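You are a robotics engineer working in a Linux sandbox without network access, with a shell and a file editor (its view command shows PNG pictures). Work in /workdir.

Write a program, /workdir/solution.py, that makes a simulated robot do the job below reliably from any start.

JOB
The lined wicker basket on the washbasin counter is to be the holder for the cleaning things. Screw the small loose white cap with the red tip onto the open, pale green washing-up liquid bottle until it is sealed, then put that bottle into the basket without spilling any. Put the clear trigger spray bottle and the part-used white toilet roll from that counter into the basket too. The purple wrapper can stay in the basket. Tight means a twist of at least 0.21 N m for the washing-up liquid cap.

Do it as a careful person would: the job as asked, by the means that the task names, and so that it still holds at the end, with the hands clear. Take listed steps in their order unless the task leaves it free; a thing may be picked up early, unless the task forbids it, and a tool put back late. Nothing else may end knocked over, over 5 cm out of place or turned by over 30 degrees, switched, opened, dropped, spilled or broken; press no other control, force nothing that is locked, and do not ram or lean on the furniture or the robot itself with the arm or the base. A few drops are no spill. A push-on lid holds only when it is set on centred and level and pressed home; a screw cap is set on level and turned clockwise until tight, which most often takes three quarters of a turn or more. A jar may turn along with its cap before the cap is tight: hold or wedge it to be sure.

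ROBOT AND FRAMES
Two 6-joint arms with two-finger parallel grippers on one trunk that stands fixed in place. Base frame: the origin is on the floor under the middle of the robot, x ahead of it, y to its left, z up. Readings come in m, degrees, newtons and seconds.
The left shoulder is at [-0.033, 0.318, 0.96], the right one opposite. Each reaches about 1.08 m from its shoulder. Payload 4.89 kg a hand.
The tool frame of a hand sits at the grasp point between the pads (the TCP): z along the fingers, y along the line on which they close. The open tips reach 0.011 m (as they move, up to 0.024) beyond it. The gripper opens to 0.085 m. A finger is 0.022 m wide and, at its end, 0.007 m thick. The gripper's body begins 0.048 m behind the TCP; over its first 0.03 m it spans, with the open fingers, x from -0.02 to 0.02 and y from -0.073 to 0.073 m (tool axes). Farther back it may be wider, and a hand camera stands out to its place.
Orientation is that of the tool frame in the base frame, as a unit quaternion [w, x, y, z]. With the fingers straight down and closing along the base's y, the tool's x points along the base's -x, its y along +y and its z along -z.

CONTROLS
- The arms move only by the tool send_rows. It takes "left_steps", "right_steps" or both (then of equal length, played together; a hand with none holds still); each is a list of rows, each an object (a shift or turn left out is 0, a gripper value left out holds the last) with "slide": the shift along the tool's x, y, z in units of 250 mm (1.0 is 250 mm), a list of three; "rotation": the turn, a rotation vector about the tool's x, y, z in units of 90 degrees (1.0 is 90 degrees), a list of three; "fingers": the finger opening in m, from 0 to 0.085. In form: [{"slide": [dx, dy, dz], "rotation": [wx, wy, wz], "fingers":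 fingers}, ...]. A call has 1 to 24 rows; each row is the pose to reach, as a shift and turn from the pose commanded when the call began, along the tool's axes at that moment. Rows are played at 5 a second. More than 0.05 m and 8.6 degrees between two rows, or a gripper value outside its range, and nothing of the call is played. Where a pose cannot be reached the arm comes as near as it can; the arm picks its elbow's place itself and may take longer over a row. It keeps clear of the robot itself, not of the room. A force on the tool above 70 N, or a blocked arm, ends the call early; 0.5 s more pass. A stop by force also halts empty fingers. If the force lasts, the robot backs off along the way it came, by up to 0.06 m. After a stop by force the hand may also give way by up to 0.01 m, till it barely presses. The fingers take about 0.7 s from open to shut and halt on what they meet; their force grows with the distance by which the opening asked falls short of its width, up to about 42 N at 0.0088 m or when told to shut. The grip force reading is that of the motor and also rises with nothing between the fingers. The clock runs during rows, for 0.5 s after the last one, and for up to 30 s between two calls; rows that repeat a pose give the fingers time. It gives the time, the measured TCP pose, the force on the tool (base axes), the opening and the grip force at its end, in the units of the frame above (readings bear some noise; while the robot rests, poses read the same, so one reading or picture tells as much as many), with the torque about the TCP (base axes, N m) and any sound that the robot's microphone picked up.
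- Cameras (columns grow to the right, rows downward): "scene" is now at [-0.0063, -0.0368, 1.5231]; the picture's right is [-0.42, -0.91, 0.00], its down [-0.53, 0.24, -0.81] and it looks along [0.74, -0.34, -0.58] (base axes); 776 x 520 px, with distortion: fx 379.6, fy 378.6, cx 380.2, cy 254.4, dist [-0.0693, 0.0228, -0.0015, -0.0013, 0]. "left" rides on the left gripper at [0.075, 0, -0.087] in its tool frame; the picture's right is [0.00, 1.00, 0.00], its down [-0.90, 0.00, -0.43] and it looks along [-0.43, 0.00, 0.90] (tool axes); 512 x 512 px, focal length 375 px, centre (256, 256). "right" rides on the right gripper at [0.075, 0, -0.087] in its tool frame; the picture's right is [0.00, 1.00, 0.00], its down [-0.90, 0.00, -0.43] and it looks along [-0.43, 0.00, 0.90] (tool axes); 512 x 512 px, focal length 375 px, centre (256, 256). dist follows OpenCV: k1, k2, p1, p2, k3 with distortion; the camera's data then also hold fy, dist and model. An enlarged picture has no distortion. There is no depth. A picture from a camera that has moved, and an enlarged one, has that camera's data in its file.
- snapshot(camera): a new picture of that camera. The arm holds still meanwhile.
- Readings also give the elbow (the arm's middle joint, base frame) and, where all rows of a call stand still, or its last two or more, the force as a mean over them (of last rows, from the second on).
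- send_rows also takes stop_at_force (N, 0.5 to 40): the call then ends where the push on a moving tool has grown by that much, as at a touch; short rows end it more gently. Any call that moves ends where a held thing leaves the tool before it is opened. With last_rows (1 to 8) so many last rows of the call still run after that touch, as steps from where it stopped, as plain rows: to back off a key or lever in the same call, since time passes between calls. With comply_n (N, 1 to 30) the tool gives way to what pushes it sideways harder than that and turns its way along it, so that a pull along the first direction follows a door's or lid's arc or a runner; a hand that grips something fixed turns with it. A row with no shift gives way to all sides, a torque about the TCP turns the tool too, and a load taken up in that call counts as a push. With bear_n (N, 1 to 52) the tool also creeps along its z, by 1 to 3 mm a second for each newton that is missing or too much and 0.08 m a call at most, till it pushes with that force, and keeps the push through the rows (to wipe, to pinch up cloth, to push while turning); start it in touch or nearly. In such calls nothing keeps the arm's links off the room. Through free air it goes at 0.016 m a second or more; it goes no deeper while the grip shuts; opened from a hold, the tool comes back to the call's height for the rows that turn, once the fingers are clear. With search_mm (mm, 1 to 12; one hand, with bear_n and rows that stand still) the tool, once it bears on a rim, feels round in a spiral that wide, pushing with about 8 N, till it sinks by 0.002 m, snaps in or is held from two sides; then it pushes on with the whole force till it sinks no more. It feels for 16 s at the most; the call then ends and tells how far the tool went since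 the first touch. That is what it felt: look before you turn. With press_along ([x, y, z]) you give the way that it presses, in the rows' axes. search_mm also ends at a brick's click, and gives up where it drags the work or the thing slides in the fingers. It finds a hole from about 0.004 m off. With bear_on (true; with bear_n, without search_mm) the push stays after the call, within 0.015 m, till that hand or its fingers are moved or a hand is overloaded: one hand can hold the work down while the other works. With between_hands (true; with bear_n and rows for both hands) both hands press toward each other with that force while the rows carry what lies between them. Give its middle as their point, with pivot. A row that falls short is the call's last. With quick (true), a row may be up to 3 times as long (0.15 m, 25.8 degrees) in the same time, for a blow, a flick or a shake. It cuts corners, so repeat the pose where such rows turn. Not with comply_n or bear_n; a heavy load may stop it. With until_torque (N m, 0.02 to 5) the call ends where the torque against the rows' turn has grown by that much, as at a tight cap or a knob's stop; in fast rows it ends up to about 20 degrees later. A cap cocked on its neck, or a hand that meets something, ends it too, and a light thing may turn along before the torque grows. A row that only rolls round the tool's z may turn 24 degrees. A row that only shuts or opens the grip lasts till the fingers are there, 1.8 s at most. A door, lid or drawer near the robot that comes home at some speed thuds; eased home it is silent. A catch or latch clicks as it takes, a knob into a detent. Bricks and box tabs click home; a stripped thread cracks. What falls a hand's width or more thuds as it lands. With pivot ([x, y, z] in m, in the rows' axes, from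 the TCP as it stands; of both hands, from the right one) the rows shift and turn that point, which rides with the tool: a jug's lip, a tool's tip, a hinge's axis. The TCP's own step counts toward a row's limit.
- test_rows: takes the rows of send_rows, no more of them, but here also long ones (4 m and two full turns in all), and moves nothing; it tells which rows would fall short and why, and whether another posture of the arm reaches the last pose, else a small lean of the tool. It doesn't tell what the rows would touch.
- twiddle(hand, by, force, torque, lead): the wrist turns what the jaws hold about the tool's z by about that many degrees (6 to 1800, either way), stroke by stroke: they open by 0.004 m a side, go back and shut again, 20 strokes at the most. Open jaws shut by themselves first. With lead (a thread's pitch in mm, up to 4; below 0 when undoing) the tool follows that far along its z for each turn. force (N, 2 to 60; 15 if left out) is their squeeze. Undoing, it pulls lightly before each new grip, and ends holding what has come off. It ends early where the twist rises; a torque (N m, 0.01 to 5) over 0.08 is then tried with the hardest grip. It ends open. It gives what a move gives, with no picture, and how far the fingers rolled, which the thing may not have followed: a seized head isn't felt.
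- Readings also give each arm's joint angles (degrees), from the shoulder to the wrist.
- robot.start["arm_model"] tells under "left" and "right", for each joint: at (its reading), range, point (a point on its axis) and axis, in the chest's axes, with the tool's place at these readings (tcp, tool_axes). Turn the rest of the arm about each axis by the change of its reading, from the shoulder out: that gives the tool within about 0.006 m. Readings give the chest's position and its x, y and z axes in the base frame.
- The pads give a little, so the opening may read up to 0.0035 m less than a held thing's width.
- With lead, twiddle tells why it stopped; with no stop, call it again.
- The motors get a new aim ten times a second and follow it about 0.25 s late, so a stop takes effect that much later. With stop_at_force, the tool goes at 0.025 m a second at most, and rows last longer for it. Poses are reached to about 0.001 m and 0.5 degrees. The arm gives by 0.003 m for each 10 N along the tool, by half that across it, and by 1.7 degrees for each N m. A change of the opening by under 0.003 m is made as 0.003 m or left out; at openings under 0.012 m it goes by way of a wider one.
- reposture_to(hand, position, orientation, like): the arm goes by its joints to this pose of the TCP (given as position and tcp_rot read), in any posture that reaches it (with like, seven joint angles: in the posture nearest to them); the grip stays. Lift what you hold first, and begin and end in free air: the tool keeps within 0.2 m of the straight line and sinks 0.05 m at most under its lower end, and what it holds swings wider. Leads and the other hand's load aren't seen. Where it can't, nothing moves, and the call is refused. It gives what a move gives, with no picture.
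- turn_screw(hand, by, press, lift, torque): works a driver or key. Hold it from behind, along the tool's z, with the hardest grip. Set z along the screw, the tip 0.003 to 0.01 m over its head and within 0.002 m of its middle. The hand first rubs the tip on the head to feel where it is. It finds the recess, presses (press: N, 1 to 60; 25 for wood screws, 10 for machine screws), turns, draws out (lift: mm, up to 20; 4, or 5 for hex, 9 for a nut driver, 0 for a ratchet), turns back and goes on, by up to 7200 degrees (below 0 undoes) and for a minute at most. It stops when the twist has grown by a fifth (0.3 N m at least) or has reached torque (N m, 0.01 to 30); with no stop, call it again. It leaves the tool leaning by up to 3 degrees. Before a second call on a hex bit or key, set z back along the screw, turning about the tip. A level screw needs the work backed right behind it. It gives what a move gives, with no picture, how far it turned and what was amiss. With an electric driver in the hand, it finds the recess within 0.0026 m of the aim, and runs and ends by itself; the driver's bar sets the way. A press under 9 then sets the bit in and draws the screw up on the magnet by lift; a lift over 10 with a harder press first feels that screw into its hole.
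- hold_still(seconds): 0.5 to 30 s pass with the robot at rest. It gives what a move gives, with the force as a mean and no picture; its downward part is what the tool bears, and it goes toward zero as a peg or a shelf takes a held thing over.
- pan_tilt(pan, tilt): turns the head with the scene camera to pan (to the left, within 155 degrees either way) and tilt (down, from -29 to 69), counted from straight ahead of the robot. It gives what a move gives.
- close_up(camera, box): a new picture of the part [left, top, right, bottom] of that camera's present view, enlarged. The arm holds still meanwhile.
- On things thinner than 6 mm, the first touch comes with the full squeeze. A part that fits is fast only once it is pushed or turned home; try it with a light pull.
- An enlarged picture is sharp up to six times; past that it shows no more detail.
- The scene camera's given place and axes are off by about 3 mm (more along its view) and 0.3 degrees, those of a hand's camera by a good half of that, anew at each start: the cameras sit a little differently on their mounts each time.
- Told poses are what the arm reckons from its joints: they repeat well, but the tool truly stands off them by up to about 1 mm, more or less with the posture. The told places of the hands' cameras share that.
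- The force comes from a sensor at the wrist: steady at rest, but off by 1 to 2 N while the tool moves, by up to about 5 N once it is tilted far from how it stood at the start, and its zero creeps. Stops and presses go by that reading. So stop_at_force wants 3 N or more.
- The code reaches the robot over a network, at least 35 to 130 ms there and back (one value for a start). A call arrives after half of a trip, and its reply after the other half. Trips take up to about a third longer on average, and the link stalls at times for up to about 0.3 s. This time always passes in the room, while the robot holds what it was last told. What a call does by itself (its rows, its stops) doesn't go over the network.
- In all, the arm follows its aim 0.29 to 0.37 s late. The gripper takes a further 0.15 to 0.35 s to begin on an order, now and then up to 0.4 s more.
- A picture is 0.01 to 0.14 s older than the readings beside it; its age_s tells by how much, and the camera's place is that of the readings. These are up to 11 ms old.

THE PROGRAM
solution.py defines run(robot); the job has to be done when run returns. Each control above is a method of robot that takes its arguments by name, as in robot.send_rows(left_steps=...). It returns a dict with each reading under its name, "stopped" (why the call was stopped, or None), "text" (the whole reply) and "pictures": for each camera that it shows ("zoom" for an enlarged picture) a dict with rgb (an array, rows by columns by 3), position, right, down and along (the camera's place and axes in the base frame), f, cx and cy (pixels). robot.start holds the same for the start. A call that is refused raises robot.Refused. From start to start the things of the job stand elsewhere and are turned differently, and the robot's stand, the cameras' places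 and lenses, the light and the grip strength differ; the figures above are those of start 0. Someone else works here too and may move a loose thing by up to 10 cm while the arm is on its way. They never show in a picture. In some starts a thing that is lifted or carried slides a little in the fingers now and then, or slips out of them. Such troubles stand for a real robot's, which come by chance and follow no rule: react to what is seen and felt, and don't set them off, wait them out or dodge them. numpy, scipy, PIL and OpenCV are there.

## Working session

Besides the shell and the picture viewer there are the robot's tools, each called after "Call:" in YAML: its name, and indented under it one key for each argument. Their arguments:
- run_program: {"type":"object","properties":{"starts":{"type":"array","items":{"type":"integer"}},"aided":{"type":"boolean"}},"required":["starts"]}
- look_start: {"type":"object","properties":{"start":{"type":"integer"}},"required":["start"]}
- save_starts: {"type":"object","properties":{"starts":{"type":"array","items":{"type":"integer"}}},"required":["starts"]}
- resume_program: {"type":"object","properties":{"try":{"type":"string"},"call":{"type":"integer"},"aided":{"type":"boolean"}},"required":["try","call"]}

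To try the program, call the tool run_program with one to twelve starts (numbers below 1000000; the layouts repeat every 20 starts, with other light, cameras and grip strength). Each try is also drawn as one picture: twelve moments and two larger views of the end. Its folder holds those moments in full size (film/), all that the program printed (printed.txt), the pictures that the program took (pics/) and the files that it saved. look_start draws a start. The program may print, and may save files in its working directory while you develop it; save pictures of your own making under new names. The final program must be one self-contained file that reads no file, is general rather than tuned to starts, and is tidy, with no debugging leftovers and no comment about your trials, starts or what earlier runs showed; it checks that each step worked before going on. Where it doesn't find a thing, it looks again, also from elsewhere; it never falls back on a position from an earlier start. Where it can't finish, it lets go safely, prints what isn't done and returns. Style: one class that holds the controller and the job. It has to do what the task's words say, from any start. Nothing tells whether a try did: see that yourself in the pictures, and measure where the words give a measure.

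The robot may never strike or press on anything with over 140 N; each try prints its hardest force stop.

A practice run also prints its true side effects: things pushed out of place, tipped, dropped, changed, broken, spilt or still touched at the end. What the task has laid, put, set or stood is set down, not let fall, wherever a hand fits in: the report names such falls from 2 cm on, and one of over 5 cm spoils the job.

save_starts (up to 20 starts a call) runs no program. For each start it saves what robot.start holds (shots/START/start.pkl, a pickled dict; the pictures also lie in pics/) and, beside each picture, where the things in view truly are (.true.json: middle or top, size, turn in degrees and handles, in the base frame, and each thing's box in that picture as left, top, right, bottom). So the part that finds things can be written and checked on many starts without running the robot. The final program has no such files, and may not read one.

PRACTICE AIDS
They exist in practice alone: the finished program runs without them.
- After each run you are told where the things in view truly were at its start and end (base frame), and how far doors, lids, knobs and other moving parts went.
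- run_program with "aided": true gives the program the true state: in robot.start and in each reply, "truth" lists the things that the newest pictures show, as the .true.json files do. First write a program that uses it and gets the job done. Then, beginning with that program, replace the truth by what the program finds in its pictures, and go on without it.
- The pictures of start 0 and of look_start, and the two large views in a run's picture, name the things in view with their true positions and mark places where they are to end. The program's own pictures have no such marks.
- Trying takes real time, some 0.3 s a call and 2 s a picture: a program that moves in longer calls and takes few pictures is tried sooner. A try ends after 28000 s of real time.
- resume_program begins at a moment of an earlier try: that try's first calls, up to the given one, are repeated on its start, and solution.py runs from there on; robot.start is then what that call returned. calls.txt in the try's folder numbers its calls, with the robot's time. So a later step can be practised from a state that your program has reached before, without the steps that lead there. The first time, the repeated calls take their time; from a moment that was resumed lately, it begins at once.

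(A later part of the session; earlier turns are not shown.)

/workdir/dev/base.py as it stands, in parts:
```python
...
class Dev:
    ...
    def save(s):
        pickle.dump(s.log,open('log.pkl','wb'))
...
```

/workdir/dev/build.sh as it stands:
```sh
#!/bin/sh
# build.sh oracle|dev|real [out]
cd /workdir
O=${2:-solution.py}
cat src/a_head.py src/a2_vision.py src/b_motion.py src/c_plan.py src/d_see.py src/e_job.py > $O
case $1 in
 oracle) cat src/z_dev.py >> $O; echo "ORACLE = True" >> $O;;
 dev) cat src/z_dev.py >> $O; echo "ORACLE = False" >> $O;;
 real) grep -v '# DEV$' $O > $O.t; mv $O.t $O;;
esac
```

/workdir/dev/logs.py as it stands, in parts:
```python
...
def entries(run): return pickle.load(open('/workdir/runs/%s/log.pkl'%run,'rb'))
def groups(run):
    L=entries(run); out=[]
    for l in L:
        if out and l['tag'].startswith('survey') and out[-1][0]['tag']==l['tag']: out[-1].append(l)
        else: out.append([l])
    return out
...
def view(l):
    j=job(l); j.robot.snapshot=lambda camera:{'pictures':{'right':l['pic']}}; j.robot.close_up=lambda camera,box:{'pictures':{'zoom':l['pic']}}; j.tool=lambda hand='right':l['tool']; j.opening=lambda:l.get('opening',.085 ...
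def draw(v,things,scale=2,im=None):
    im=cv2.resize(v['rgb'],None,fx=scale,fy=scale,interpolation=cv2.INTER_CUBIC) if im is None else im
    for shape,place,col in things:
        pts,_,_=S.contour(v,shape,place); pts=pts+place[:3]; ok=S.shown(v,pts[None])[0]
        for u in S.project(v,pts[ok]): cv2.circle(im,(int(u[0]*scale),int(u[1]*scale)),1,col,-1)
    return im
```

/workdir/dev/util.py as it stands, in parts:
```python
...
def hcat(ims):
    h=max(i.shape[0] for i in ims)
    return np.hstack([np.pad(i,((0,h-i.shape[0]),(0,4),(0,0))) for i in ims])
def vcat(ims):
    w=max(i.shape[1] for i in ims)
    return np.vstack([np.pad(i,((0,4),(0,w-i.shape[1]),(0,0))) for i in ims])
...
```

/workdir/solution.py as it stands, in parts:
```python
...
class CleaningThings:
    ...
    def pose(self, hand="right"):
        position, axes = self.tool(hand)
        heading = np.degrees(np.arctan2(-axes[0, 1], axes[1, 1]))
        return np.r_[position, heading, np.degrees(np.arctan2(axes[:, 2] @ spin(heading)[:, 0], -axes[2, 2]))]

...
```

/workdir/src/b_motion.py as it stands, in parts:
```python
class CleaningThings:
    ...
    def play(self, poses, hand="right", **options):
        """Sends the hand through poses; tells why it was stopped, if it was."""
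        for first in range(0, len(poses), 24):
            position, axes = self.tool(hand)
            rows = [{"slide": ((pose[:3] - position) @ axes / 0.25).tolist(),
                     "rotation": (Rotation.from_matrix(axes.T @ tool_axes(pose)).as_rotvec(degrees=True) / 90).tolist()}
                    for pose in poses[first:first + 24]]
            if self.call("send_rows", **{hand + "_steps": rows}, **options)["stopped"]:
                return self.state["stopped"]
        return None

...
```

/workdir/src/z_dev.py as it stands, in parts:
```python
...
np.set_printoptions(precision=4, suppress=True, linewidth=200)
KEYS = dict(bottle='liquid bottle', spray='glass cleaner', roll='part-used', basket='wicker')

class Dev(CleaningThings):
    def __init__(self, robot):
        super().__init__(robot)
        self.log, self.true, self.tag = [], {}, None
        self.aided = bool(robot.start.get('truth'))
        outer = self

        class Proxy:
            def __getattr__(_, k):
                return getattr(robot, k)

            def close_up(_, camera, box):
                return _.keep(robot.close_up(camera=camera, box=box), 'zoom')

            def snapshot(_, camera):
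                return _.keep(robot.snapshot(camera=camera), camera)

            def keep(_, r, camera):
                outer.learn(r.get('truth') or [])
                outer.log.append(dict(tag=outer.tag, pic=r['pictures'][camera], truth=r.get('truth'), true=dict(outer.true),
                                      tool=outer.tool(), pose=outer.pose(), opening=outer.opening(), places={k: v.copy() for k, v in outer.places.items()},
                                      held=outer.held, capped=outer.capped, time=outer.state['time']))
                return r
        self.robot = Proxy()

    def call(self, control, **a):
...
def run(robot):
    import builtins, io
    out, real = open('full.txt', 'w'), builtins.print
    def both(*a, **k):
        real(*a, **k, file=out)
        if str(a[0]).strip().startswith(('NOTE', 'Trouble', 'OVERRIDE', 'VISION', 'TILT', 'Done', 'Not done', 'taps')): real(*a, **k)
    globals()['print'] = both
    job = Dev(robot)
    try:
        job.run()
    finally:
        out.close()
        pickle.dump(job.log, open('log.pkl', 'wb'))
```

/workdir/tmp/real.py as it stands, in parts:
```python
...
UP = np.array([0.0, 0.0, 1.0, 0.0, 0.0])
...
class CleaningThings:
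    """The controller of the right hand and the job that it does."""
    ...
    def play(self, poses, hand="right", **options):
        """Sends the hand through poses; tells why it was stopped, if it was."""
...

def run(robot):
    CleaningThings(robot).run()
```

```bash
cd /workdir; for s in 321 324 328 334; do echo == $s; cut -c1-160 runs/026_start$s/full.txt | grep -vE "^   twist|^Trouble at" | awk '/survey/{ if(match($0,/err [-0-9.]+ [-0-9.]+/)){split(substr($0,RSTART+4,RLENGTH-4),e," "); m=substr($3,2)+0; if(e[1]*e[1]+e[2]*e[2]<16 && m>0.24) next} else if ($2=="cap" && substr($3,2)+0>0.24) next} {print}' | head -42; done
```

```text
== 321
  arc None
   confirm:spray spray m0.26 [ 0.773 -0.443] err -1.8 1.6 y0
  took spray 56.6 0.026 26.1 [-0.3, -0.3, 2.9]
  arc None
   confirm:bottle bottle m0.44 [ 0.869 -0.42 ] err -1.0 2.2 y-2
  took bottle 100.1 0.0188 10.4 [-0.4, -1.0, 1.2]
  arc (np.int64(50), np.int64(-40))
   confirm:cap cap m0.26 [ 0.618 -0.482]
  took cap 143.3 0.0244 25.9 [-1.2, 0.1, 1.3]
   confirm:bottle bottle m0.17 [ 0.823 -0.45 ] err -2.3 0.2 y-1
Trouble: the cap did not go onto the neck
Trouble: the hand was held up on its way (stopped in row 11 (right hand): the force on the tool passed its limit at 73 N (the readings are from after the stop);
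   survey22 bottle m0.21 [ 0.622 -0.48 ] err -0.3 1.0 y9
   survey22 cap m0.07 [ 0.842 -0.366]
   survey22 bottle m0.20 [ 0.622 -0.479] err 0.2 2.3 y2
   survey22 cap m0.06 [ 0.646 -0.537]
Trouble: the cap cannot be seen
   survey31 bottle m0.21 [ 0.622 -0.48 ] err 0.0 1.3 y9
   survey31 cap m0.07 [ 0.84  -0.366]
   survey31 bottle m0.20 [ 0.622 -0.479] err 0.2 2.3 y2
   survey31 cap m0.05 [ 0.634 -0.536]
Trouble: the cap cannot be seen
   survey40 bottle m0.21 [ 0.622 -0.48 ] err 0.0 1.1 y9
   survey40 cap m0.06 [ 0.838 -0.367]
   survey40 bottle m0.20 [ 0.622 -0.479] err -0.4 2.0 y-2
   survey40 cap m0.06 [ 0.647 -0.538]
Trouble: the cap cannot be seen
   survey49 bottle m0.21 [ 0.622 -0.48 ] err 0.0 1.3 y9
   survey49 cap m0.06 [ 0.839 -0.367]
   survey49 bottle m0.20 [ 0.622 -0.479] err -0.1 2.3 y2
   survey49 cap m0.06 [ 0.642 -0.539]
Trouble: the cap cannot be seen
   survey58 bottle m0.21 [ 0.622 -0.479] err 0.0 2.3 y2
   survey58 cap m0.06 [ 0.841 -0.365]
   survey58 bottle m0.20 [ 0.622 -0.479] err 0.3 2.0 y2
   survey58 cap m0.06 [ 0.641 -0.54 ]
Trouble: the cap cannot be seen
   survey67 bottle m0.21 [ 0.621 -0.479] err -1.0 2.0 y-2
   survey67 cap m0.06 [ 0.634 -0.536]
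   survey67 bottle m0.20 [ 0.621 -0.479] err -1.0 2.0 y-2
   survey67 cap m0.05 [ 0.634 -0.536]
Trouble: the cap cannot be seen
== 324
  arc (np.int64(50), np.int64(-40))
   confirm:cap cap m0.42 [ 0.621 -0.48 ]
  took cap 36.3 0.0248 36.3 [-0.3, 0.1, 0.3]
   confirm:bottle bottle m0.15 [ 0.792 -0.352] err -0.2 -2.4 y4
  taps 1 [ 0.0001 -0.0001 -0.0041] [ 0.7919 -0.3525  1.0625 50.0546 -0.0485]
  stroke 18 [ 0.793  -0.3536  1.0568 32.0479  0.1887] True 35.7
  grasp bottle [ 0.7856 -0.3515  1.0497  0.     40.    ]
   confirm:bottle bottle m0.24 [ 0.802 -0.352] err 8.7 -0.5 y-7
  took bottle 96.8 0.0244 35.5 [-0.7, 1.3, 0.1]
  lifted 0.0244 36.2 [-0.9, 1.2, -2.7]
  zero [-0.0677 -0.2632] [-0.3, 0.8, -3.1] [0.1, 2.5, -1.0] [  0.5812  -0.3551   1.3218 -33.2803  40.0469] [  0.5875  -0.3569   1.1941 -45.3333  89.9811]
  left 0.0452 16.8 [ 0.0249 -0.0183] [1.9, 0.4, -1.0] [-2.4, 3.0, -0.5]
  regrip 0.0248 0.0452 [-0.2, 1.2, -0.8] [0.6, 2.2, -1.3]
  regrip 0.0248 0.0452 [0.3, 1.2, -0.4] [0.7, 1.8, -0.7]
  regrip 0.0248 0.0448 [-1.0, 0.3, -1.0] [1.8, 3.1, -0.6]
  regrip 0.0248 0.0448 [-0.1, 1.0, -0.1] [0.4, 2.3, -2.5]
  regrip 0.0248 0.044 [-0.6, 0.2, -0.9] [0.9, 2.2, -3.6]
  regrip 0.0248 0.044 [0.0, 1.4, -0.8] [0.0, 2.1, -2.7]
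  goal 0.0178 [ 0.7021 -0.1506  1.0603 21.465  40.3478]
  down [-0.0002 -0.0004  0.0043  0.0486  0.2233] [-0.9, 1.5, 1.2] 0.0248
   survey15 spray m0.22 [ 0.76  -0.443] err 1.7 0.1 y1
  grasp spray [ 0.7519 -0.445   1.1072 15.     20.    ]
   confirm:spray spray m0.25 [ 0.758 -0.443] err -0.3 0.1 y1
  took spray 315.2 0.026 35.8 [-0.4, 1.1, 0.2]
  lifted 0.026 36.4 [-0.3, 0.8, -2.7]
  goal 0.0166 [ 0.7193 -0.2252  1.1185  1.3572 20.1248]
  down [ 0.0001 -0.0004  0.0012 -0.0366 -0.1989] [-0.7, 0.9, -1.8] 0.026
  grasp roll [  0.6505  -0.4107   0.9499   0.     -10.    ]
   confirm:roll roll m0.78 [ 0.649 -0.411] err 0.5 0.3 y-0
  took roll 375.9 0.0616 7.6 [-0.5, 0.1, 2.2]
  lifted 0.0612 7.4 [0.0, 0.0, -0.6]
  goal 0.0059 [ 0.6362 -0.1936  0.9686  4.8447 -9.7556]
  down [ 0.0001 -0.0002  0.0002  0.0179  0.0971] [0.0, 0.1, -0.5] 0.0612
Done.
== 328
   survey0 basket m0.45 [ 0.777 -0.189] err 2.5 -3.7 y0
  arc (np.int64(110), np.int64(30))
   confirm:cap cap m0.41 [ 0.619 -0.482]
  took cap 37.4 0.025 33.3 [-0.2, -0.7, 0.3]
   confirm:bottle bottle m0.23 [ 0.817 -0.375] err 1.3 1.8 y-5
  taps 8 [-0.0006 -0.0019 -0.0102] [  0.8167  -0.3771   1.0573 110.523   -0.1883]
  stroke 80 [ 0.8173 -0.3769  1.0554 29.7952  0.3842] False 33.6
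  stroke 160 [ 0.8165 -0.3774  1.0545 30.3797 -0.0601] False 33.6
  stroke 240 [ 0.8169 -0.3774  1.0535 30.0181 -0.17  ] False 33.6
  stroke 257 [ 0.8177 -0.3777  1.0544 92.755  -0.0868] True 34.6
   survey8 basket m0.46 [ 0.777 -0.189] err 2.5 -3.7 y0
  grasp bottle [  0.8148  -0.369    1.0497 -70.      40.    ]
   confirm:bottle bottle m0.27 [ 0.817 -0.381] err -0.9 -4.4 y-6
  took bottle 174.1 0.025 33.8 [-0.1, 1.1, 0.1]
  lifted 0.025 33.9 [-0.2, 0.9, -2.3]
  zero [ 0.0248 -0.426 ] [-0.2, 0.1, -2.4] [1.0, 2.8, 0.9] [ 0.5798 -0.3666  1.3215 31.3664 40.4275] [  0.5866  -0.357    1.1951 -44.8969  90.0749]
  left 0.0452 12.8 [0.0368 0.0033] [1.8, 1.0, -1.8] [-1.2, 1.5, 1.0]
  regrip 0.025 0.0441 [-0.3, 0.8, 0.7] [1.2, 1.5, 1.1]
  goal 0.0072 [ 0.8179 -0.1591  1.0613 69.3205 39.9928]
  down [-0.0014 -0.0005  0.001  -0.2679  0.2658] [0.3, -0.1, 1.8] 0.025
   survey15 basket m0.46 [ 0.777 -0.188] err 2.8 -3.4 y0
   survey15 bottle m0.40 [ 0.822 -0.15 ] err 3.7 -3.3 y-8
   survey15 spray m0.23 [ 0.76  -0.445] err 2.2 -2.5 y1
  grasp spray [ 0.7489 -0.4485  1.1052 15.     40.    ]
   confirm:spray spray m0.25 [ 0.759 -0.445] err 0.7 -2.0 y1
  took spray 277.2 0.0265 33.6 [-1.3, 0.6, 0.2]
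  lifted 0.0261 33.5 [-0.4, 0.8, -3.3]
  goal 0.0166 [ 0.814  -0.2206  1.1161  3.1576 39.9663]
  down [-0.0006  0.0004  0.0005  0.1129  0.1744] [-0.3, 0.1, -1.0] 0.0261
   survey22 basket m0.43 [ 0.777 -0.189] err 2.5 -3.7 y0
   survey22 bottle m0.31 [ 0.823 -0.15 ] err 4.6 -2.9 y18
   survey22 spray m0.22 [ 0.829 -0.225] err 4.5 -4.8 y0
  grasp roll [ 0.6114 -0.3844  0.9499  0.     10.    ]
   confirm:roll roll m0.70 [ 0.612 -0.385] err -0.2 -1.9 y-0
  took roll 338.9 0.0616 6.7 [-0.7, 0.1, 2.7]
  lifted 0.0612 6.8 [-0.4, 0.4, -0.8]
  goal 0.006 [ 0.7254 -0.192   0.9688 -0.75   10.2125]
  down [ 0.0003  0.0005  0.0002 -0.3183  0.1177] [-0.2, 0.0, 0.9] 0.0616
   survey29 basket m0.43 [ 0.777 -0.188] err 2.5 -3.4 y0
   survey29 roll m0.24 [ 0.893 -0.271] err 167.8 -80.5 y-0
   survey29 bottle m0.34 [ 0.82 -0.15] err 2.0 -3.5 y14
   survey29 spray m0.20 [ 0.829 -0.226] err 3.6 -5.7 y-12
== 334
  arc None
   confirm:bottle bottle m0.21 [ 0.863 -0.325] err -0.9 -0.3 y-16
  took bottle 36.8 0.0176 11.5 [0.3, 0.0, -0.3]
Trouble: the hand was held up on its way (stopped in row 2 (right hand): the held thing left the tool; the commanded pose is now the measured one)
  arc None
   confirm:bottle bottle m0.20 [ 0.862 -0.324] err 3.4 3.2 y-18
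Trouble: the fingers missed the bottle
  arc None
   confirm:bottle bottle m0.19 [ 0.862 -0.324] err 2.5 3.2 y-14
Trouble: the fingers missed the bottle
   survey21 bottle m0.28 [ 0.861 -0.323] err 1.7 4.0 y-18
  arc None
   confirm:bottle bottle m0.19 [ 0.862 -0.324] err 3.2 3.0 y-18
Trouble: the fingers missed the bottle
  arc None
   confirm:bottle bottle m0.30 [ 0.856 -0.326] err -2.7 0.9 y20
Trouble: the fingers missed the bottle
   survey35 bottle m0.27 [ 0.861 -0.323] err 2.3 3.6 y-6
  arc None
   confirm:bottle bottle m0.23 [ 0.856 -0.323] err -2.7 4.1 y-6
Trouble: the fingers missed the bottle
   survey42 bottle m0.29 [ 0.861 -0.323] err 1.7 4.0 y-18
  arc None
   confirm:bottle bottle m0.21 [ 0.862 -0.323] err 3.2 3.5 y-18
Trouble: the fingers missed the bottle
   survey49 bottle m0.29 [ 0.861 -0.323] err 1.7 3.7 y-14
  arc None
   confirm:bottle bottle m0.20 [ 0.862 -0.324] err 3.2 3.2 y-14
Trouble: the fingers missed the bottle
   survey56 bottle m0.28 [ 0.861 -0.323] err 2.0 3.7 y-10
  arc None
   confirm:bottle bottle m0.20 [ 0.856 -0.323] err -3.0 4.2 y-10
Trouble: the fingers missed the bottle
Not done: the cap is not screwed tight; the bottle is not in the basket; the spray is not in the basket; the roll is not in the basket
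```

```bash
cd /workdir; cat > tmp/h.py <<'E'
import sys,re; sys.path.insert(0,'dev')
from logs import *
np.set_printoptions(precision=3,suppress=True,linewidth=200)
last=None
for l in entries('026_start324'):
    b=l['true']['basket']
    if last is None or np.abs(b-last).max()>.0015: print(l['tag'],l['time'],b)
    last=b
L=entries('026_start324'); print([(l['tag'],l['time']) for l in L if l['tag'].startswith('confirm')])
ims=[]
for l in L:
    if l['tag']=='confirm:bottle' and l['capped']:
        v=view(l); print(l['true']['bottle'],l['places']['bottle'],[ (t['name'],t['centre'],t.get('tilt')) for t in l['truth'] if 'liquid' in t['name']]); ims.append(draw(v,[('capped bottle',l['true']['bottle'],(255,0,0))],1))
C=[l for l in entries('026_start334') if l['tag']=='confirm:bottle']
for l in C[:2]:
    v=view(l); ims.append(draw(v,[('bottle',l['true']['bottle'],(255,0,0))],1)); print(l['pose'],l['true']['bottle'],[ (t['name'],t['centre'],t.get('tilt')) for t in l['truth'] if 'liquid b' in t['name']])
G=[g for g in groups('026_start328') if g[0]['tag']=='survey29'][0]
ims2=[draw(view(l),[('roll',l['true']['roll'],(255,0,0))],1) for l in G]
save('tmp/h.png',vcat([hcat(ims),cv2.resize(hcat(ims2[:3]),None,fx=1,fy=1)]))
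E
python tmp/h.py
```

```text
survey0 5.0 [ 0.664 -0.183  0.848  0.   ]
survey15 284.2 [ 0.679 -0.191  0.848  1.   ]
[('confirm:cap', 30.9), ('confirm:bottle', 45.7), ('confirm:bottle', 91.2), ('confirm:spray', 309.0), ('confirm:roll', 370.6)]
[ 0.793 -0.352  0.848 -4.   ] [  0.797  -0.351   0.848 -11.25 ] [('washing-up liquid bottle', [0.793, -0.352, 0.944], 0), ('washing-up liquid cap', [0.793, -0.352, 1.05], 0)]
[  0.844  -0.31    1.101 -30.128  20.03 ] [  0.864  -0.325   0.848 -85.   ] [('washing-up liquid bottle', [0.864, -0.325, 0.944], 0)]
[  0.841  -0.312   1.101 -29.981  19.977] [  0.859  -0.327   0.848 -46.   ] [('washing-up liquid bottle', [0.859, -0.327, 0.944], 0)]
```

View /workdir/tmp/h.png

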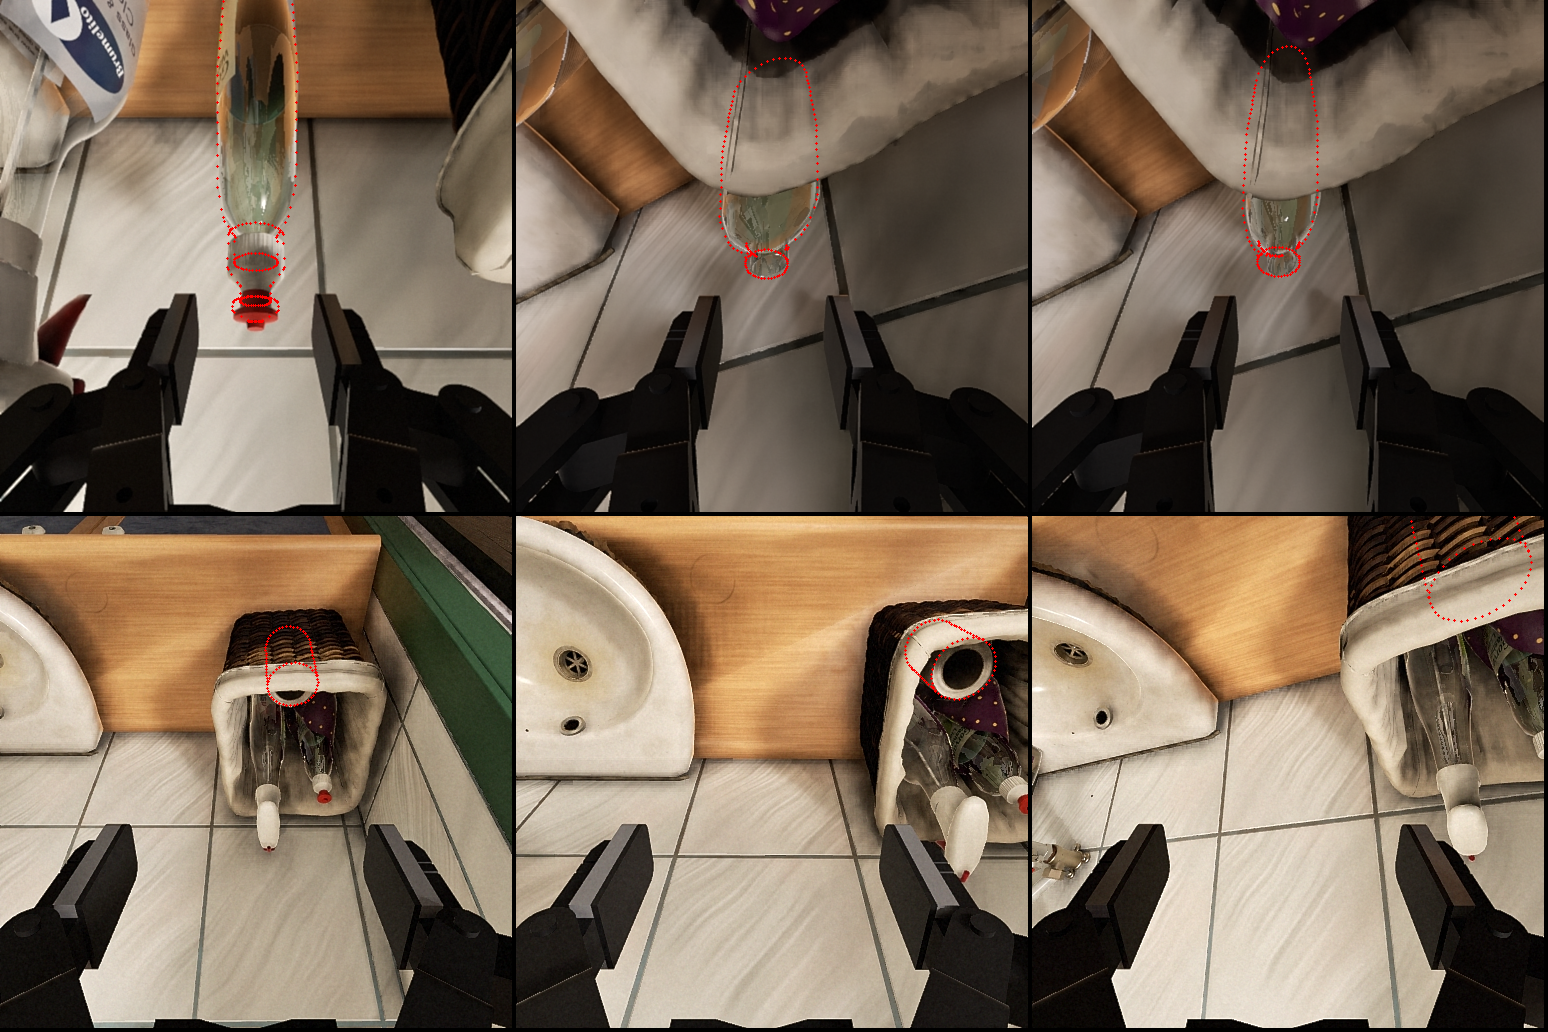

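```bash
cd /workdir; python - <<'E'
def sub(f,a,b):
    s=open(f).read(); assert s.count(a)==1,(f,a,s.count(a)); open(f,'w').write(s.replace(a,b))
sub('src/z_dev.py','''        return r

    def learn''','''        print('     .', control, r['time'], self.pose().round(4), r['right_ft_force'], r['right_moment'], r['right_grip_width'], r['right_grasp_force'], (r['stopped'] or '')[:70])
        if WATCH and self.held and self.capped and self.aided and 'left_steps' in a or WATCH and self.sealed and self.held:
            T = self.raw.snapshot(camera='scene')['truth']
            print('     basket', [t['centre'] for t in T if 'wicker' in t['name']], self.pose('left').round(3))
        if WATCH and (r['time'] > WATCH): raise SystemExit
        return r

    def learn''')
sub('src/z_dev.py','''        outer = self
''','''        outer, self.raw = self, robot
''')
sub('src/z_dev.py','''KEYS = dict''','''WATCH = 0
KEYS = dict''')
sub('src/z_dev.py','''    finally:
''','''    except SystemExit:
        pass
    finally:
''')
E
dev/build.sh dev; echo "WATCH = 290" >> solution.py
```

```text
(no output)
```

Call:
run_program:
  starts: [321,324,334]
  aided: true

```text
start 321: the program ran to its end; ended at 299 s after 138 calls; force stops 0; side effects: none; picture: runs/027_start321/film.png
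truly, at the start (base frame, m): washing-up liquid bottle middle [0.87, -0.422, 0.944], turned -88.0 degrees; lined wicker basket middle [0.707, -0.226, 0.948], turned -180.0 degrees; glass cleaner spray middle [0.775, -0.445, 0.978], turned -105.0 degrees; part-used toilet roll middle [0.665, -0.4, 0.896], turned 137.0 degrees; heater cord middle [0.304, -0.848, 1.34]; dark teal towel middle [0.494, 0.342, 1.288], its own corners [[0.611, 0.316, 0.894], [0.387, 0.371, 0.885], [0.361, 0.341, 1.284], [0.593, 0.293, 1.274]], 7% lying open
truly, at the end (base frame, m): washing-up liquid bottle middle [0.826, -0.407, 0.944], turned -97.0 degrees; lined wicker basket middle [0.707, -0.226, 0.948], turned -180.0 degrees; glass cleaner spray middle [0.737, -0.439, 0.978], turned -105.0 degrees; part-used toilet roll middle [0.665, -0.4, 0.896], turned 137.0 degrees; red spray trigger middle [0.747, -0.401, 1.068], turned to -0.0 degrees (shut 0.0, open 22.0); washing-up liquid cap middle [0.826, -0.407, 1.047], turned -128.0 degrees; hot tap knob middle [0.826, -0.733, 1.096], turned to 0.0 degrees (shut 0.0, open 90.0); dark teal towel middle [0.494, 0.342, 1.288], its own corners [[0.611, 0.316, 0.894], [0.387, 0.371, 0.885], [0.361, 0.341, 1.284], [0.593, 0.293, 1.274]], 7% lying open; purple toilet roll pack middle [0.707, -0.228, 0.928]
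truly, parts that move: red spray trigger turns from 0 (shut) to 22 (open) degrees: -0 at the start, -0 to -0 on the way, -0 at the end; blue tap lever turns from 0 (shut) to 90 (open) degrees: 0 at the start, 0 to 0 on the way, 0 at the end; hot tap knob turns from 0 (shut) to 90 (open) degrees: 0 at the start, 0 to 0 on the way, 0 at the end; hand soap pump slides from 0 (shut) to 12 (open) mm: -0 at the start, -0 to -0 on the way, -0 at the end
  taps 3 [ 0.0009 -0.0006 -0.013 ] [ 0.8256 -0.422   1.0536 50.0543  0.1592]

start 324: the program ran to its end; ended at 302 s after 149 calls; force stops 0; side effects: none; picture: runs/027_start324/film.png
truly, at the start (base frame, m): washing-up liquid bottle middle [0.792, -0.35, 0.944], turned 15.0 degrees; lined wicker basket middle [0.664, -0.183, 0.948], turned -180.0 degrees; glass cleaner spray middle [0.758, -0.443, 0.978], turned -166.0 degrees; part-used toilet roll middle [0.648, -0.411, 0.896], turned -180.0 degrees; dark teal towel middle [0.494, 0.343, 1.288], its own corners [[0.611, 0.316, 0.894], [0.387, 0.372, 0.885], [0.362, 0.341, 1.284], [0.593, 0.292, 1.274]], 7% lying open; heater cord middle [0.304, -0.848, 1.34]
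truly, at the end (base frame, m): washing-up liquid bottle middle [0.792, -0.35, 0.944], turned 15.0 degrees; lined wicker basket middle [0.664, -0.183, 0.948], turned -180.0 degrees; glass cleaner spray middle [0.758, -0.443, 0.978], turned -166.0 degrees; part-used toilet roll middle [0.648, -0.411, 0.896], turned 180.0 degrees; dark teal towel middle [0.494, 0.343, 1.288], its own corners [[0.611, 0.316, 0.894], [0.387, 0.372, 0.885], [0.362, 0.341, 1.284], [0.593, 0.292, 1.274]], 7% lying open; red spray trigger middle [0.796, -0.433, 1.068], turned to -0.0 degrees (shut 0.0, open 22.0); purple toilet roll pack middle [0.664, -0.19, 0.923]
truly, parts that move: red spray trigger turns from 0 (shut) to 22 (open) degrees: -0 at the start, -0 to -0 on the way, -0 at the end; blue tap lever turns from 0 (shut) to 90 (open) degrees: 0 at the start, 0 to 0 on the way, 0 at the end; hot tap knob turns from 0 (shut) to 90 (open) degrees: 0 at the start, 0 to 0 on the way, 0 at the end; hand soap pump slides from 0 (shut) to 12 (open) mm: -0 at the start, -0 to -0 on the way, -0 at the end
  taps 5 [-0.0015 -0.0003 -0.0067] [ 0.7902 -0.352   1.0602 49.902   0.1594]
NOTE heard: thud 61.8 [ 0.79  -0.352  1.06  49.902  0.159]
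NOTE heard: thud, thud, thud 62.9 [ 0.79  -0.352  1.056 50.414 -0.006]
Trouble: the cap is not between the fingers
Trouble at 67.3 [ 0.79  -0.352  1.106 50.416 -0.402]
Trouble: the bottle cannot be seen
Trouble at 97.5 [  0.607  -0.251   1.244 -30.255  19.2  ]
Trouble: the bottle cannot be seen
Trouble at 135.1 [  0.606  -0.25    1.243 -29.531  19.443]
Trouble: the bottle cannot be seen
Trouble at 171.9 [  0.605  -0.251   1.244 -29.85   19.181]
Trouble: the bottle cannot be seen
Trouble at 210.1 [  0.606  -0.25    1.245 -29.983  19.303]
Trouble: the bottle cannot be seen
Trouble at 249.4 [  0.606  -0.25    1.243 -29.796  19.273]
Trouble: the bottle cannot be seen
Trouble at 288.9 [  0.606  -0.251   1.244 -29.85   19.181]

start 334: the program ran to its end; ended at 291 s after 161 calls; force stops 0; side effects: dish soap is still touched; picture: runs/027_start334/film.png
truly, at the start (base frame, m): washing-up liquid bottle middle [0.864, -0.325, 0.944], turned -85.0 degrees; lined wicker basket middle [0.707, -0.226, 0.948], turned 180.0 degrees; glass cleaner spray middle [0.734, -0.402, 0.978], turned -65.0 degrees; part-used toilet roll middle [0.615, -0.385, 0.896], turned -116.0 degrees; dark teal towel middle [0.494, 0.342, 1.288], its own corners [[0.612, 0.316, 0.894], [0.388, 0.371, 0.885], [0.362, 0.341, 1.284], [0.593, 0.292, 1.274]], 7% lying open
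truly, at the end (base frame, m): washing-up liquid bottle middle [0.867, -0.321, 0.944], turned -44.0 degrees; lined wicker basket middle [0.707, -0.226, 0.948], turned 180.0 degrees; glass cleaner spray middle [0.734, -0.402, 0.978], turned -65.0 degrees; part-used toilet roll middle [0.615, -0.385, 0.896], turned -116.0 degrees; red spray trigger middle [0.718, -0.366, 1.068], turned to -0.0 degrees (shut 0.0, open 22.0); purple toilet roll pack middle [0.707, -0.229, 0.928]; washing-up liquid cap middle [0.62, -0.48, 0.867], turned 180.0 degrees; dark teal towel middle [0.494, 0.342, 1.288], its own corners [[0.612, 0.316, 0.894], [0.388, 0.371, 0.885], [0.362, 0.341, 1.284], [0.593, 0.292, 1.274]], 7% lying open; blue tap lever middle [0.849, -0.704, 1.248], turned to 0.0 degrees (shut 0.0, open 90.0)
truly, parts that move: red spray trigger turns from 0 (shut) to 22 (open) degrees: -0 at the start, -0 to -0 on the way, -0 at the end; hot tap knob turns from 0 (shut) to 90 (open) degrees: 0 at the start, 0 to 0 on the way, 0 at the end; hand soap pump slides from 0 (shut) to 12 (open) mm: -0 at the start, -0 to -0 on the way, -0 at the end; blue tap lever turns from 0 (shut) to 90 (open) degrees: 0 at the start, 0 to 0 on the way, 0 at the end
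Trouble: the hand was held up on its way (stopped in row 2 (right hand): the held thing left the tool; the commanded pose is now the measured one)
Trouble at 35.5 [  0.86   -0.318   1.058 -30.39   20.177]
Trouble: the fingers missed the bottle
Trouble at 75.9 [  0.841  -0.308   1.101 -19.993  19.993]
Trouble: the fingers missed the bottle
Trouble at 112.9 [  0.843  -0.308   1.101 -20.003  19.659]
Trouble: the fingers missed the bottle
Trouble at 148.6 [  0.843  -0.309   1.101 -20.226  19.653]
Trouble: the fingers missed the bottle
Trouble at 184.5 [  0.842  -0.309   1.102 -20.251  20.136]
Trouble: the fingers missed the bottle
Trouble at 219.9 [  0.843  -0.311   1.101 -20.366  20.022]
Trouble: the fingers missed the bottle
Trouble at 256.9 [  0.843  -0.308   1.101 -20.245  19.672]
```

```bash
cd /workdir; for s in 321 324; do echo == $s; awk '/took cap/{f=1} f{print}' runs/027_start$s/full.txt | cut -c1-175 | sed 's/send_rows//; s/  */ /g' | sed -n 5,34p; done; echo == 334; awk '/confirm:bottle/{f=7} f>0{print; f--}' runs/027_start334/full.txt | cut -c1-175 | sed 's/send_rows//; s/  */ /g' | head -22
```

```text
== 321
 . 148.1 [ 0.8238 -0.4203 1.1217 50.0546 -0.0485] [-0.3, 0.2, 0.9] [-0.03, -0.03, 0.0] 0.0244 25.7 
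 confirm:bottle bottle m0.17 [ 0.825 -0.421] err -1.3 0.6 y-2
 . 149.7 [ 0.8255 -0.4207 1.0718 49.5423 -0.048 ] [-0.8, 0.7, 1.1] [-0.1, -0.09, 0.01] 0.0244 25.9 
 . 150.6 [ 0.8247 -0.4216 1.0699 50.0546 -0.1523] [-0.6, 0.7, 1.2] [-0.1, -0.07, 0.01] 0.0244 25.8 
 . 152.4 [ 0.8247 -0.4214 1.063 50.0546 0.2562] [-0.8, 0.4, 1.7] [-0.04, -0.11, 0.0] 0.0244 25.5 stopped in row 6 (right hand): the force on the tool changed 
 . 153.4 [ 0.8239 -0.4212 1.069 50.0546 -0.1523] [0.0, 0.2, 0.4] [-0.02, -0.01, -0.01] 0.0244 26.2 
 . 155.2 [ 0.824 -0.4207 1.063 50.0546 -0.1523] [0.1, -0.2, 1.7] [0.05, 0.04, 0.0] 0.0244 25.7 stopped in row 6 (right hand): the force on the tool changed by
 . 156.2 [ 0.8247 -0.423 1.0696 50.0553 0.1939] [-0.7, 0.2, 1.2] [-0.03, -0.08, -0.01] 0.0244 25.9 
 . 159.1 [ 0.8256 -0.422 1.0536 50.0543 0.1592] [0.0, 0.6, 1.7] [-0.02, -0.02, -0.01] 0.0244 26.1 stopped in row 10 (right hand): the force on the tool change
 taps 3 [ 0.0009 -0.0006 -0.013 ] [ 0.8256 -0.422 1.0536 50.0543 0.1592]
 . 160.4 [ 0.825 -0.4228 1.0535 50.0543 0.1592] [0.2, 0.5, 1.5] [-0.08, 0.04, -0.01] 0.0336 0.0 
 . 161.5 [ 0.8256 -0.4219 1.0558 50.0543 0.1592] [0.1, 0.3, 1.1] [-0.04, 0.01, 0.0] 0.0336 0.2 
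 . 162.8 [ 0.826 -0.4221 1.0569 50.0542 -0.3115] [-1.0, 0.3, 3.5] [-0.12, -0.04, -0.01] 0.0244 25.9 
 . 164.0 [ 0.8259 -0.4222 1.0568 50.0546 0.1523] [-0.2, -0.3, 15.0] [-0.13, 0.07, 0.0] 0.0244 25.7 
 . 169.9 [ 0.8256 -0.4198 1.0563 -40.1314 0.3127] [-0.2, 3.2, 16.6] [0.15, 0.07, 0.02] 0.0244 25.6 
 stroke 90 [ 0.8256 -0.4198 1.0563 -40.1314 0.3127] False 25.6
 . 171.6 [ 0.8254 -0.4215 1.0563 -40.1324 -0.058 ] [-0.8, 0.3, 1.2] [-0.03, -0.11, -0.01] 0.0244 25.9 
 . 172.8 [ 0.8255 -0.4217 1.057 -40.1324 -0.058 ] [-1.0, 0.3, 0.9] [-0.04, -0.13, -0.01] 0.034 0.1 
 . 177.5 [ 0.8256 -0.4214 1.0556 50.0544 -0.2077] [-0.3, -0.2, 1.1] [0.03, -0.03, 0.01] 0.034 0.0 
 . 178.8 [ 0.8256 -0.4215 1.0556 50.0544 -0.2077] [-0.3, -0.1, 1.1] [0.0, -0.05, 0.0] 0.0248 25.5 
 . 180.1 [ 0.8253 -0.4219 1.0556 50.0546 0.2562] [0.3, -0.9, 16.4] [-0.05, 0.11, 0.01] 0.0248 26.0 
 . 185.5 [ 0.8257 -0.422 1.0552 -39.8788 0.6559] [0.1, -2.6, 15.4] [-0.12, -0.03, 0.02] 0.0248 25.4 
 stroke 180 [ 0.8257 -0.422 1.0552 -39.8788 0.6559] False 25.4
 . 187.2 [ 0.8256 -0.4218 1.0553 -39.878 -0.7245] [-0.1, 0.1, 1.3] [-0.02, -0.01, 0.0] 0.0248 25.5 
 . 188.3 [ 0.8257 -0.4218 1.0553 -39.878 -0.7245] [0.0, 0.1, 0.6] [-0.01, 0.0, 0.0] 0.034 0.2 
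 . 192.8 [ 0.8253 -0.4217 1.0551 50.0547 -0.097 ] [-0.2, -0.4, 1.6] [0.06, -0.01, -0.02] 0.034 0.1 
 . 194.0 [ 0.8252 -0.4216 1.0551 50.0547 -0.097 ] [-0.1, -0.2, 1.6] [0.06, 0.01, -0.01] 0.0248 25.3 
 . 195.3 [ 0.825 -0.4213 1.0547 50.158 0.3113] [-2.3, 0.0, 15.2] [-0.13, -0.08, -0.01] 0.0244 25.9 
 . 200.5 [ 0.8259 -0.4219 1.0539 -26.2388 0.1896] [-0.5, 0.1, 1.1] [-0.05, -0.04, -0.01] 0.0244 25.9 stopped in row 16 (right hand): the torque grew by the
 stroke 256 [ 0.8259 -0.4219 1.0539 -26.2388 0.1896] True 25.9
== 324
 confirm:bottle bottle m0.16 [ 0.792 -0.352] err -0.3 -1.7 y-4
 . 45.7 [ 0.7915 -0.3519 1.0716 49.9023 0.0072] [-0.4, 0.4, 0.1] [-0.06, -0.05, 0.02] 0.0244 36.2 
 . 46.6 [ 0.7915 -0.3519 1.0702 49.9023 -0.0072] [-0.5, 0.2, -0.4] [-0.04, -0.05, 0.01] 0.0244 35.7 
 . 48.4 [ 0.7915 -0.3517 1.0638 49.9023 -0.0072] [-0.5, -0.1, 0.6] [0.01, -0.08, 0.02] 0.0244 35.7 stopped in row 6 (right hand): the force on the tool changed 
 . 49.5 [ 0.7914 -0.352 1.0696 49.9022 0.0555] [-0.5, 0.2, -0.2] [-0.03, -0.07, 0.0] 0.0244 35.7 
 . 51.4 [ 0.7916 -0.351 1.0635 50.4144 0.0061] [-0.9, -0.2, 0.6] [0.03, -0.11, 0.01] 0.0244 35.6 stopped in row 6 (right hand): the force on the tool changed 
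 . 52.5 [ 0.7917 -0.353 1.0696 49.9023 -0.0072] [-0.4, 0.3, -0.4] [-0.03, -0.06, 0.02] 0.0244 36.3 
 . 54.3 [ 0.7913 -0.3529 1.0636 49.9023 0.0072] [-0.8, 0.1, 0.8] [-0.03, -0.08, 0.0] 0.0244 35.8 stopped in row 6 (right hand): the force on the tool changed b
 . 55.4 [ 0.7931 -0.3503 1.0698 49.9023 -0.0072] [-0.5, 0.5, -0.1] [-0.08, -0.08, 0.0] 0.0244 35.7 
 . 57.2 [ 0.7924 -0.3513 1.0636 49.9023 0.0072] [-0.5, 0.4, 0.4] [-0.07, -0.05, 0.01] 0.0244 35.7 stopped in row 6 (right hand): the force on the tool changed 
 . 58.3 [ 0.7909 -0.3514 1.0697 49.9023 -0.0072] [-0.2, 0.3, -0.8] [-0.05, -0.03, 0.0] 0.0244 35.4 
 . 60.5 [ 0.7902 -0.352 1.0602 49.902 0.1594] [-0.5, 0.3, 0.8] [-0.06, -0.04, 0.02] 0.0244 35.5 stopped in row 8 (right hand): the force on the tool changed 
 taps 5 [-0.0015 -0.0003 -0.0067] [ 0.7902 -0.352 1.0602 49.902 0.1594]
NOTE heard: thud 61.8 [ 0.79 -0.352 1.06 49.902 0.159]
 . 61.8 [ 0.7902 -0.3519 1.0602 49.902 0.1594] [0.0, 0.4, 0.1] [-0.06, -0.01, 0.01] 0.0344 0.0 
NOTE heard: thud, thud, thud 62.9 [ 0.79 -0.352 1.056 50.414 -0.006]
 . 62.9 [ 0.7901 -0.352 1.0564 50.4144 -0.0061] [-0.1, 0.3, 0.2] [-0.05, 0.0, 0.02] 0.0344 0.0 
 . 64.4 [ 0.7901 -0.3519 1.0566 50.413 -0.4695] [-0.3, 0.1, 0.1] [-0.03, -0.03, 0.03] 0.0152 35.6 
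 . 66.0 [ 0.79 -0.352 1.0566 50.4144 -0.0061] [-0.6, 0.0, 0.1] [0.0, -0.09, 0.04] 0.04 0.1 
 . 67.3 [ 0.79 -0.3516 1.1061 50.4156 -0.4025] [0.1, -0.1, -0.2] [0.01, 0.0, 0.01] 0.04 0.1 
Trouble: the cap is not between the fingers
Trouble at 67.3 [ 0.79 -0.352 1.106 50.416 -0.402]
 . 70.8 [ 0.5335 -0.2404 1.3289 -0.2248 22.7322] [-0.4, 0.9, 0.3] [-0.12, -0.04, -0.05] 0.04 0.1 
 . 73.7 [ 0.6839 -0.3998 1.2804 0.0064 6.4233] [-0.7, 0.4, 0.1] [-0.07, -0.09, 0.01] 0.04 0.0 
 . 76.3 [ 0.6045 -0.2915 1.1801 -21.9195 38.6348] [-0.2, 0.5, -0.7] [-0.07, -0.05, -0.03] 0.04 0.1 
 . 78.3 [ 0.5536 -0.4107 1.1368 -0.1068 42.4535] [-0.3, 1.4, -0.3] [-0.14, -0.05, -0.14] 0.04 0.1 
 . 80.6 [ 0.5924 -0.5079 1.1572 27.0303 42.447 ] [-0.2, 1.3, 0.1] [-0.16, -0.02, -0.14] 0.04 0.0 
 . 83.0 [ 0.6805 -0.4991 1.2089 55.1471 29.6553] [-1.1, 1.1, 0.0] [-0.16, -0.16, -0.1] 0.04 0.2 
 survey8 basket m0.49 [ 0.665 -0.185] err 0.9 -1.8 y0
 survey8 roll m0.82 [ 0.648 -0.411] err -0.2 0.3 y-0
== 334
 confirm:bottle bottle m0.19 [ 0.866 -0.321] err 1.7 4.4 y-16
 . 30.5 [ 0.8464 -0.3089 1.0963 -29.8913 19.8031] [-0.4, -0.5, -0.6] [0.08, -0.1, 0.05] 0.036 0.1 
 . 33.2 [ 0.8605 -0.3177 1.0529 -30.365 20.2566] [0.3, -0.8, -0.5] [0.09, 0.01, 0.06] 0.036 0.1 
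 . 34.6 [ 0.8604 -0.3179 1.053 -30.3897 20.1772] [0.4, -1.1, -0.4] [0.08, 0.05, 0.04] 0.0176 11.6 
 took bottle 34.6 0.0176 11.6 [0.4, -1.1, -0.4]
 . 35.5 [ 0.8603 -0.3181 1.0575 -30.3897 20.1772] [0.1, -0.6, -2.2] [0.05, -0.02, 0.04] 0.0132 2.1 stopped in row 2 (right hand): the held thing left the to
Trouble: the hand was held up on its way (stopped in row 2 (right hand): the held thing left the tool; the commanded pose is now the measured one)
 confirm:bottle bottle m0.23 [ 0.864 -0.316] err -2.2 6.5 y-8
 . 68.7 [ 0.8431 -0.3084 1.0961 -19.9963 19.8818] [0.6, -0.4, -0.7] [0.07, 0.03, 0.06] 0.0364 0.0 
 . 71.5 [ 0.8575 -0.3149 1.0539 -19.9963 19.8818] [0.4, -0.2, 0.0] [0.04, 0.04, 0.05] 0.0364 0.1 
 . 72.8 [ 0.8575 -0.3149 1.0539 -19.9963 19.8818] [0.6, -0.6, 0.1] [0.07, 0.08, 0.04] 0.0144 0.1 
 . 74.3 [ 0.8576 -0.3148 1.0539 -19.9963 19.8818] [0.3, -0.2, -0.2] [0.05, 0.01, 0.04] 0.0364 0.0 
 . 75.9 [ 0.8411 -0.3083 1.1009 -19.9929 19.9929] [0.1, -0.8, -1.0] [0.13, -0.05, 0.06] 0.0364 0.0 
Trouble: the fingers missed the bottle
 confirm:bottle bottle m0.25 [ 0.865 -0.317] err -0.9 5.8 y-8
 . 105.7 [ 0.8447 -0.3092 1.0967 -20.1005 20.1005] [-0.1, -1.0, -0.2] [0.16, -0.04, 0.09] 0.0364 0.1 
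 . 108.4 [ 0.8584 -0.3161 1.0536 -20.104 19.9894] [0.2, -0.1, -0.6] [0.03, -0.01, 0.05] 0.0364 0.1 
 . 109.8 [ 0.8584 -0.3161 1.0536 -20.1005 20.1005] [0.1, -0.4, -0.1] [0.03, -0.01, 0.03] 0.0144 0.7 
 . 111.3 [ 0.8584 -0.3161 1.0536 -20.1005 20.1005] [-0.2, 0.2, -0.3] [-0.03, -0.04, 0.03] 0.0364 0.1 
 . 112.9 [ 0.8428 -0.308 1.1013 -20.0031 19.6594] [-0.1, -0.2, -1.0] [0.02, -0.09, 0.05] 0.0364 0.1 
Trouble: the fingers missed the bottle
 confirm:bottle bottle m0.23 [ 0.866 -0.317] err -0.3 6.2 y-8
```

```bash
cd /workdir; grep -E " (159.1|72.8|71.5) s" runs/027_start321/calls.txt runs/027_start334/calls.txt; grep -E " 60.5 s" runs/027_start324/calls.txt; dev/build.sh real tmp/real.py; cat > dev/mk.py <<'E'
import sys
s=open('/workdir/tmp/real.py').read()
open('/workdir/solution.py','w').write(s[:s.rindex('def run(robot)')]+'''
np.set_printoptions(precision=4,suppress=True,linewidth=200)
def show(j,tag=''):
    r=j.state; print(tag,j.pose(),r['right_ft_force'],r['right_moment'],r['right_grip_width'],(r['stopped'] or '')[:40])
def tr(robot,k='liquid',cam='right'):
    print([(t['name'][-6:],t['centre'],t.get('tilt')) for t in robot.snapshot(camera=cam)['truth'] if k in t['name']])
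'''+sys.stdin.read())
E
python dev/mk.py <<'E'
def run(robot):
    j=CleaningThings(robot); show(j); tr(robot)
    for d in (3,3,3,3,4):
        j.play([j.pose()+d*.001*UP]); show(j,'up'); 
    tr(robot)
E
```

```text
runs/027_start321/calls.txt:81 159.1 s send_rows
runs/027_start334/calls.txt:40 71.5 s send_rows
runs/027_start334/calls.txt:41 72.8 s send_rows
35 60.5 s send_rows
```

Call:
resume_program:
  try: "027_start321"
  call: 81
  aided: true

```text
start 321: the program ran to its end; ended at 164 s after 7 calls; force stops 0; side effects: dish soap/cap is still touched; picture: runs/028_start321/film.png
truly, at the start (base frame, m): washing-up liquid bottle middle [0.87, -0.422, 0.944], turned -88.0 degrees; lined wicker basket middle [0.707, -0.226, 0.948], turned -180.0 degrees; glass cleaner spray middle [0.775, -0.445, 0.978], turned -105.0 degrees; part-used toilet roll middle [0.665, -0.4, 0.896], turned 137.0 degrees; heater cord middle [0.304, -0.848, 1.34]; dark teal towel middle [0.494, 0.342, 1.288], its own corners [[0.611, 0.316, 0.894], [0.387, 0.371, 0.885], [0.361, 0.341, 1.284], [0.593, 0.293, 1.274]], 7% lying open
truly, at the end (base frame, m): washing-up liquid bottle middle [0.826, -0.421, 0.96], turned -88.0 degrees; lined wicker basket middle [0.707, -0.226, 0.948], turned -180.0 degrees; glass cleaner spray middle [0.737, -0.439, 0.978], turned -105.0 degrees; part-used toilet roll middle [0.665, -0.4, 0.896], turned 137.0 degrees; washing-up liquid cap middle [0.826, -0.422, 1.066], turned 129.0 degrees; red spray trigger middle [0.747, -0.401, 1.068], turned to -0.0 degrees (shut 0.0, open 22.0); purple toilet roll pack middle [0.707, -0.228, 0.928]; dark teal towel middle [0.494, 0.342, 1.288], its own corners [[0.611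, 0.316, 0.894], [0.387, 0.371, 0.885], [0.361, 0.341, 1.284], [0.593, 0.293, 1.274]], 7% lying open
truly, parts that move: red spray trigger turns from 0 (shut) to 22 (open) degrees: -0 at the start, -0 to -0 on the way, -0 at the end; blue tap lever turns from 0 (shut) to 90 (open) degrees: 0 at the start, 0 to 0 on the way, 0 at the end; hot tap knob turns from 0 (shut) to 90 (open) degrees: 0 at the start, 0 to 0 on the way, 0 at the end; hand soap pump slides from 0 (shut) to 12 (open) mm: -0 at the start, -0 to -0 on the way, -0 at the end
 [ 0.8256 -0.4219  1.0536 50.0545  0.0554] [0.0, 0.6, 1.7] [-0.02, -0.02, -0.01] 0.0244 stopped in row 10 (right hand): the forc
[('bottle', [0.827, -0.421, 0.944], 1), ('id cap', [0.826, -0.422, 1.05], 1)]
up [ 0.8249 -0.4229  1.0557 50.0545  0.0554] [0.1, 0.9, -1.1] [-0.12, 0.0, 0.0] 0.0244 
up [ 0.825  -0.4228  1.0587 50.0545 -0.0069] [-0.6, 0.4, -0.9] [-0.06, -0.09, -0.01] 0.0244 
up [ 0.825  -0.4227  1.0618 50.0545  0.0554] [-0.4, 0.3, -0.9] [-0.02, -0.05, -0.01] 0.0244 
up [ 0.8253 -0.4226  1.0655 50.0545  0.0554] [-0.6, 0.4, -0.9] [-0.05, -0.08, 0.0] 0.0244 
up [ 0.8252 -0.4226  1.0696 50.0545 -0.0069] [-0.9, 0.4, -1.9] [-0.06, -0.13, -0.02] 0.0244 
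[('bottle', [0.826, -0.421, 0.96], 1), ('id cap', [0.826, -0.422, 1.066], 1)]
```

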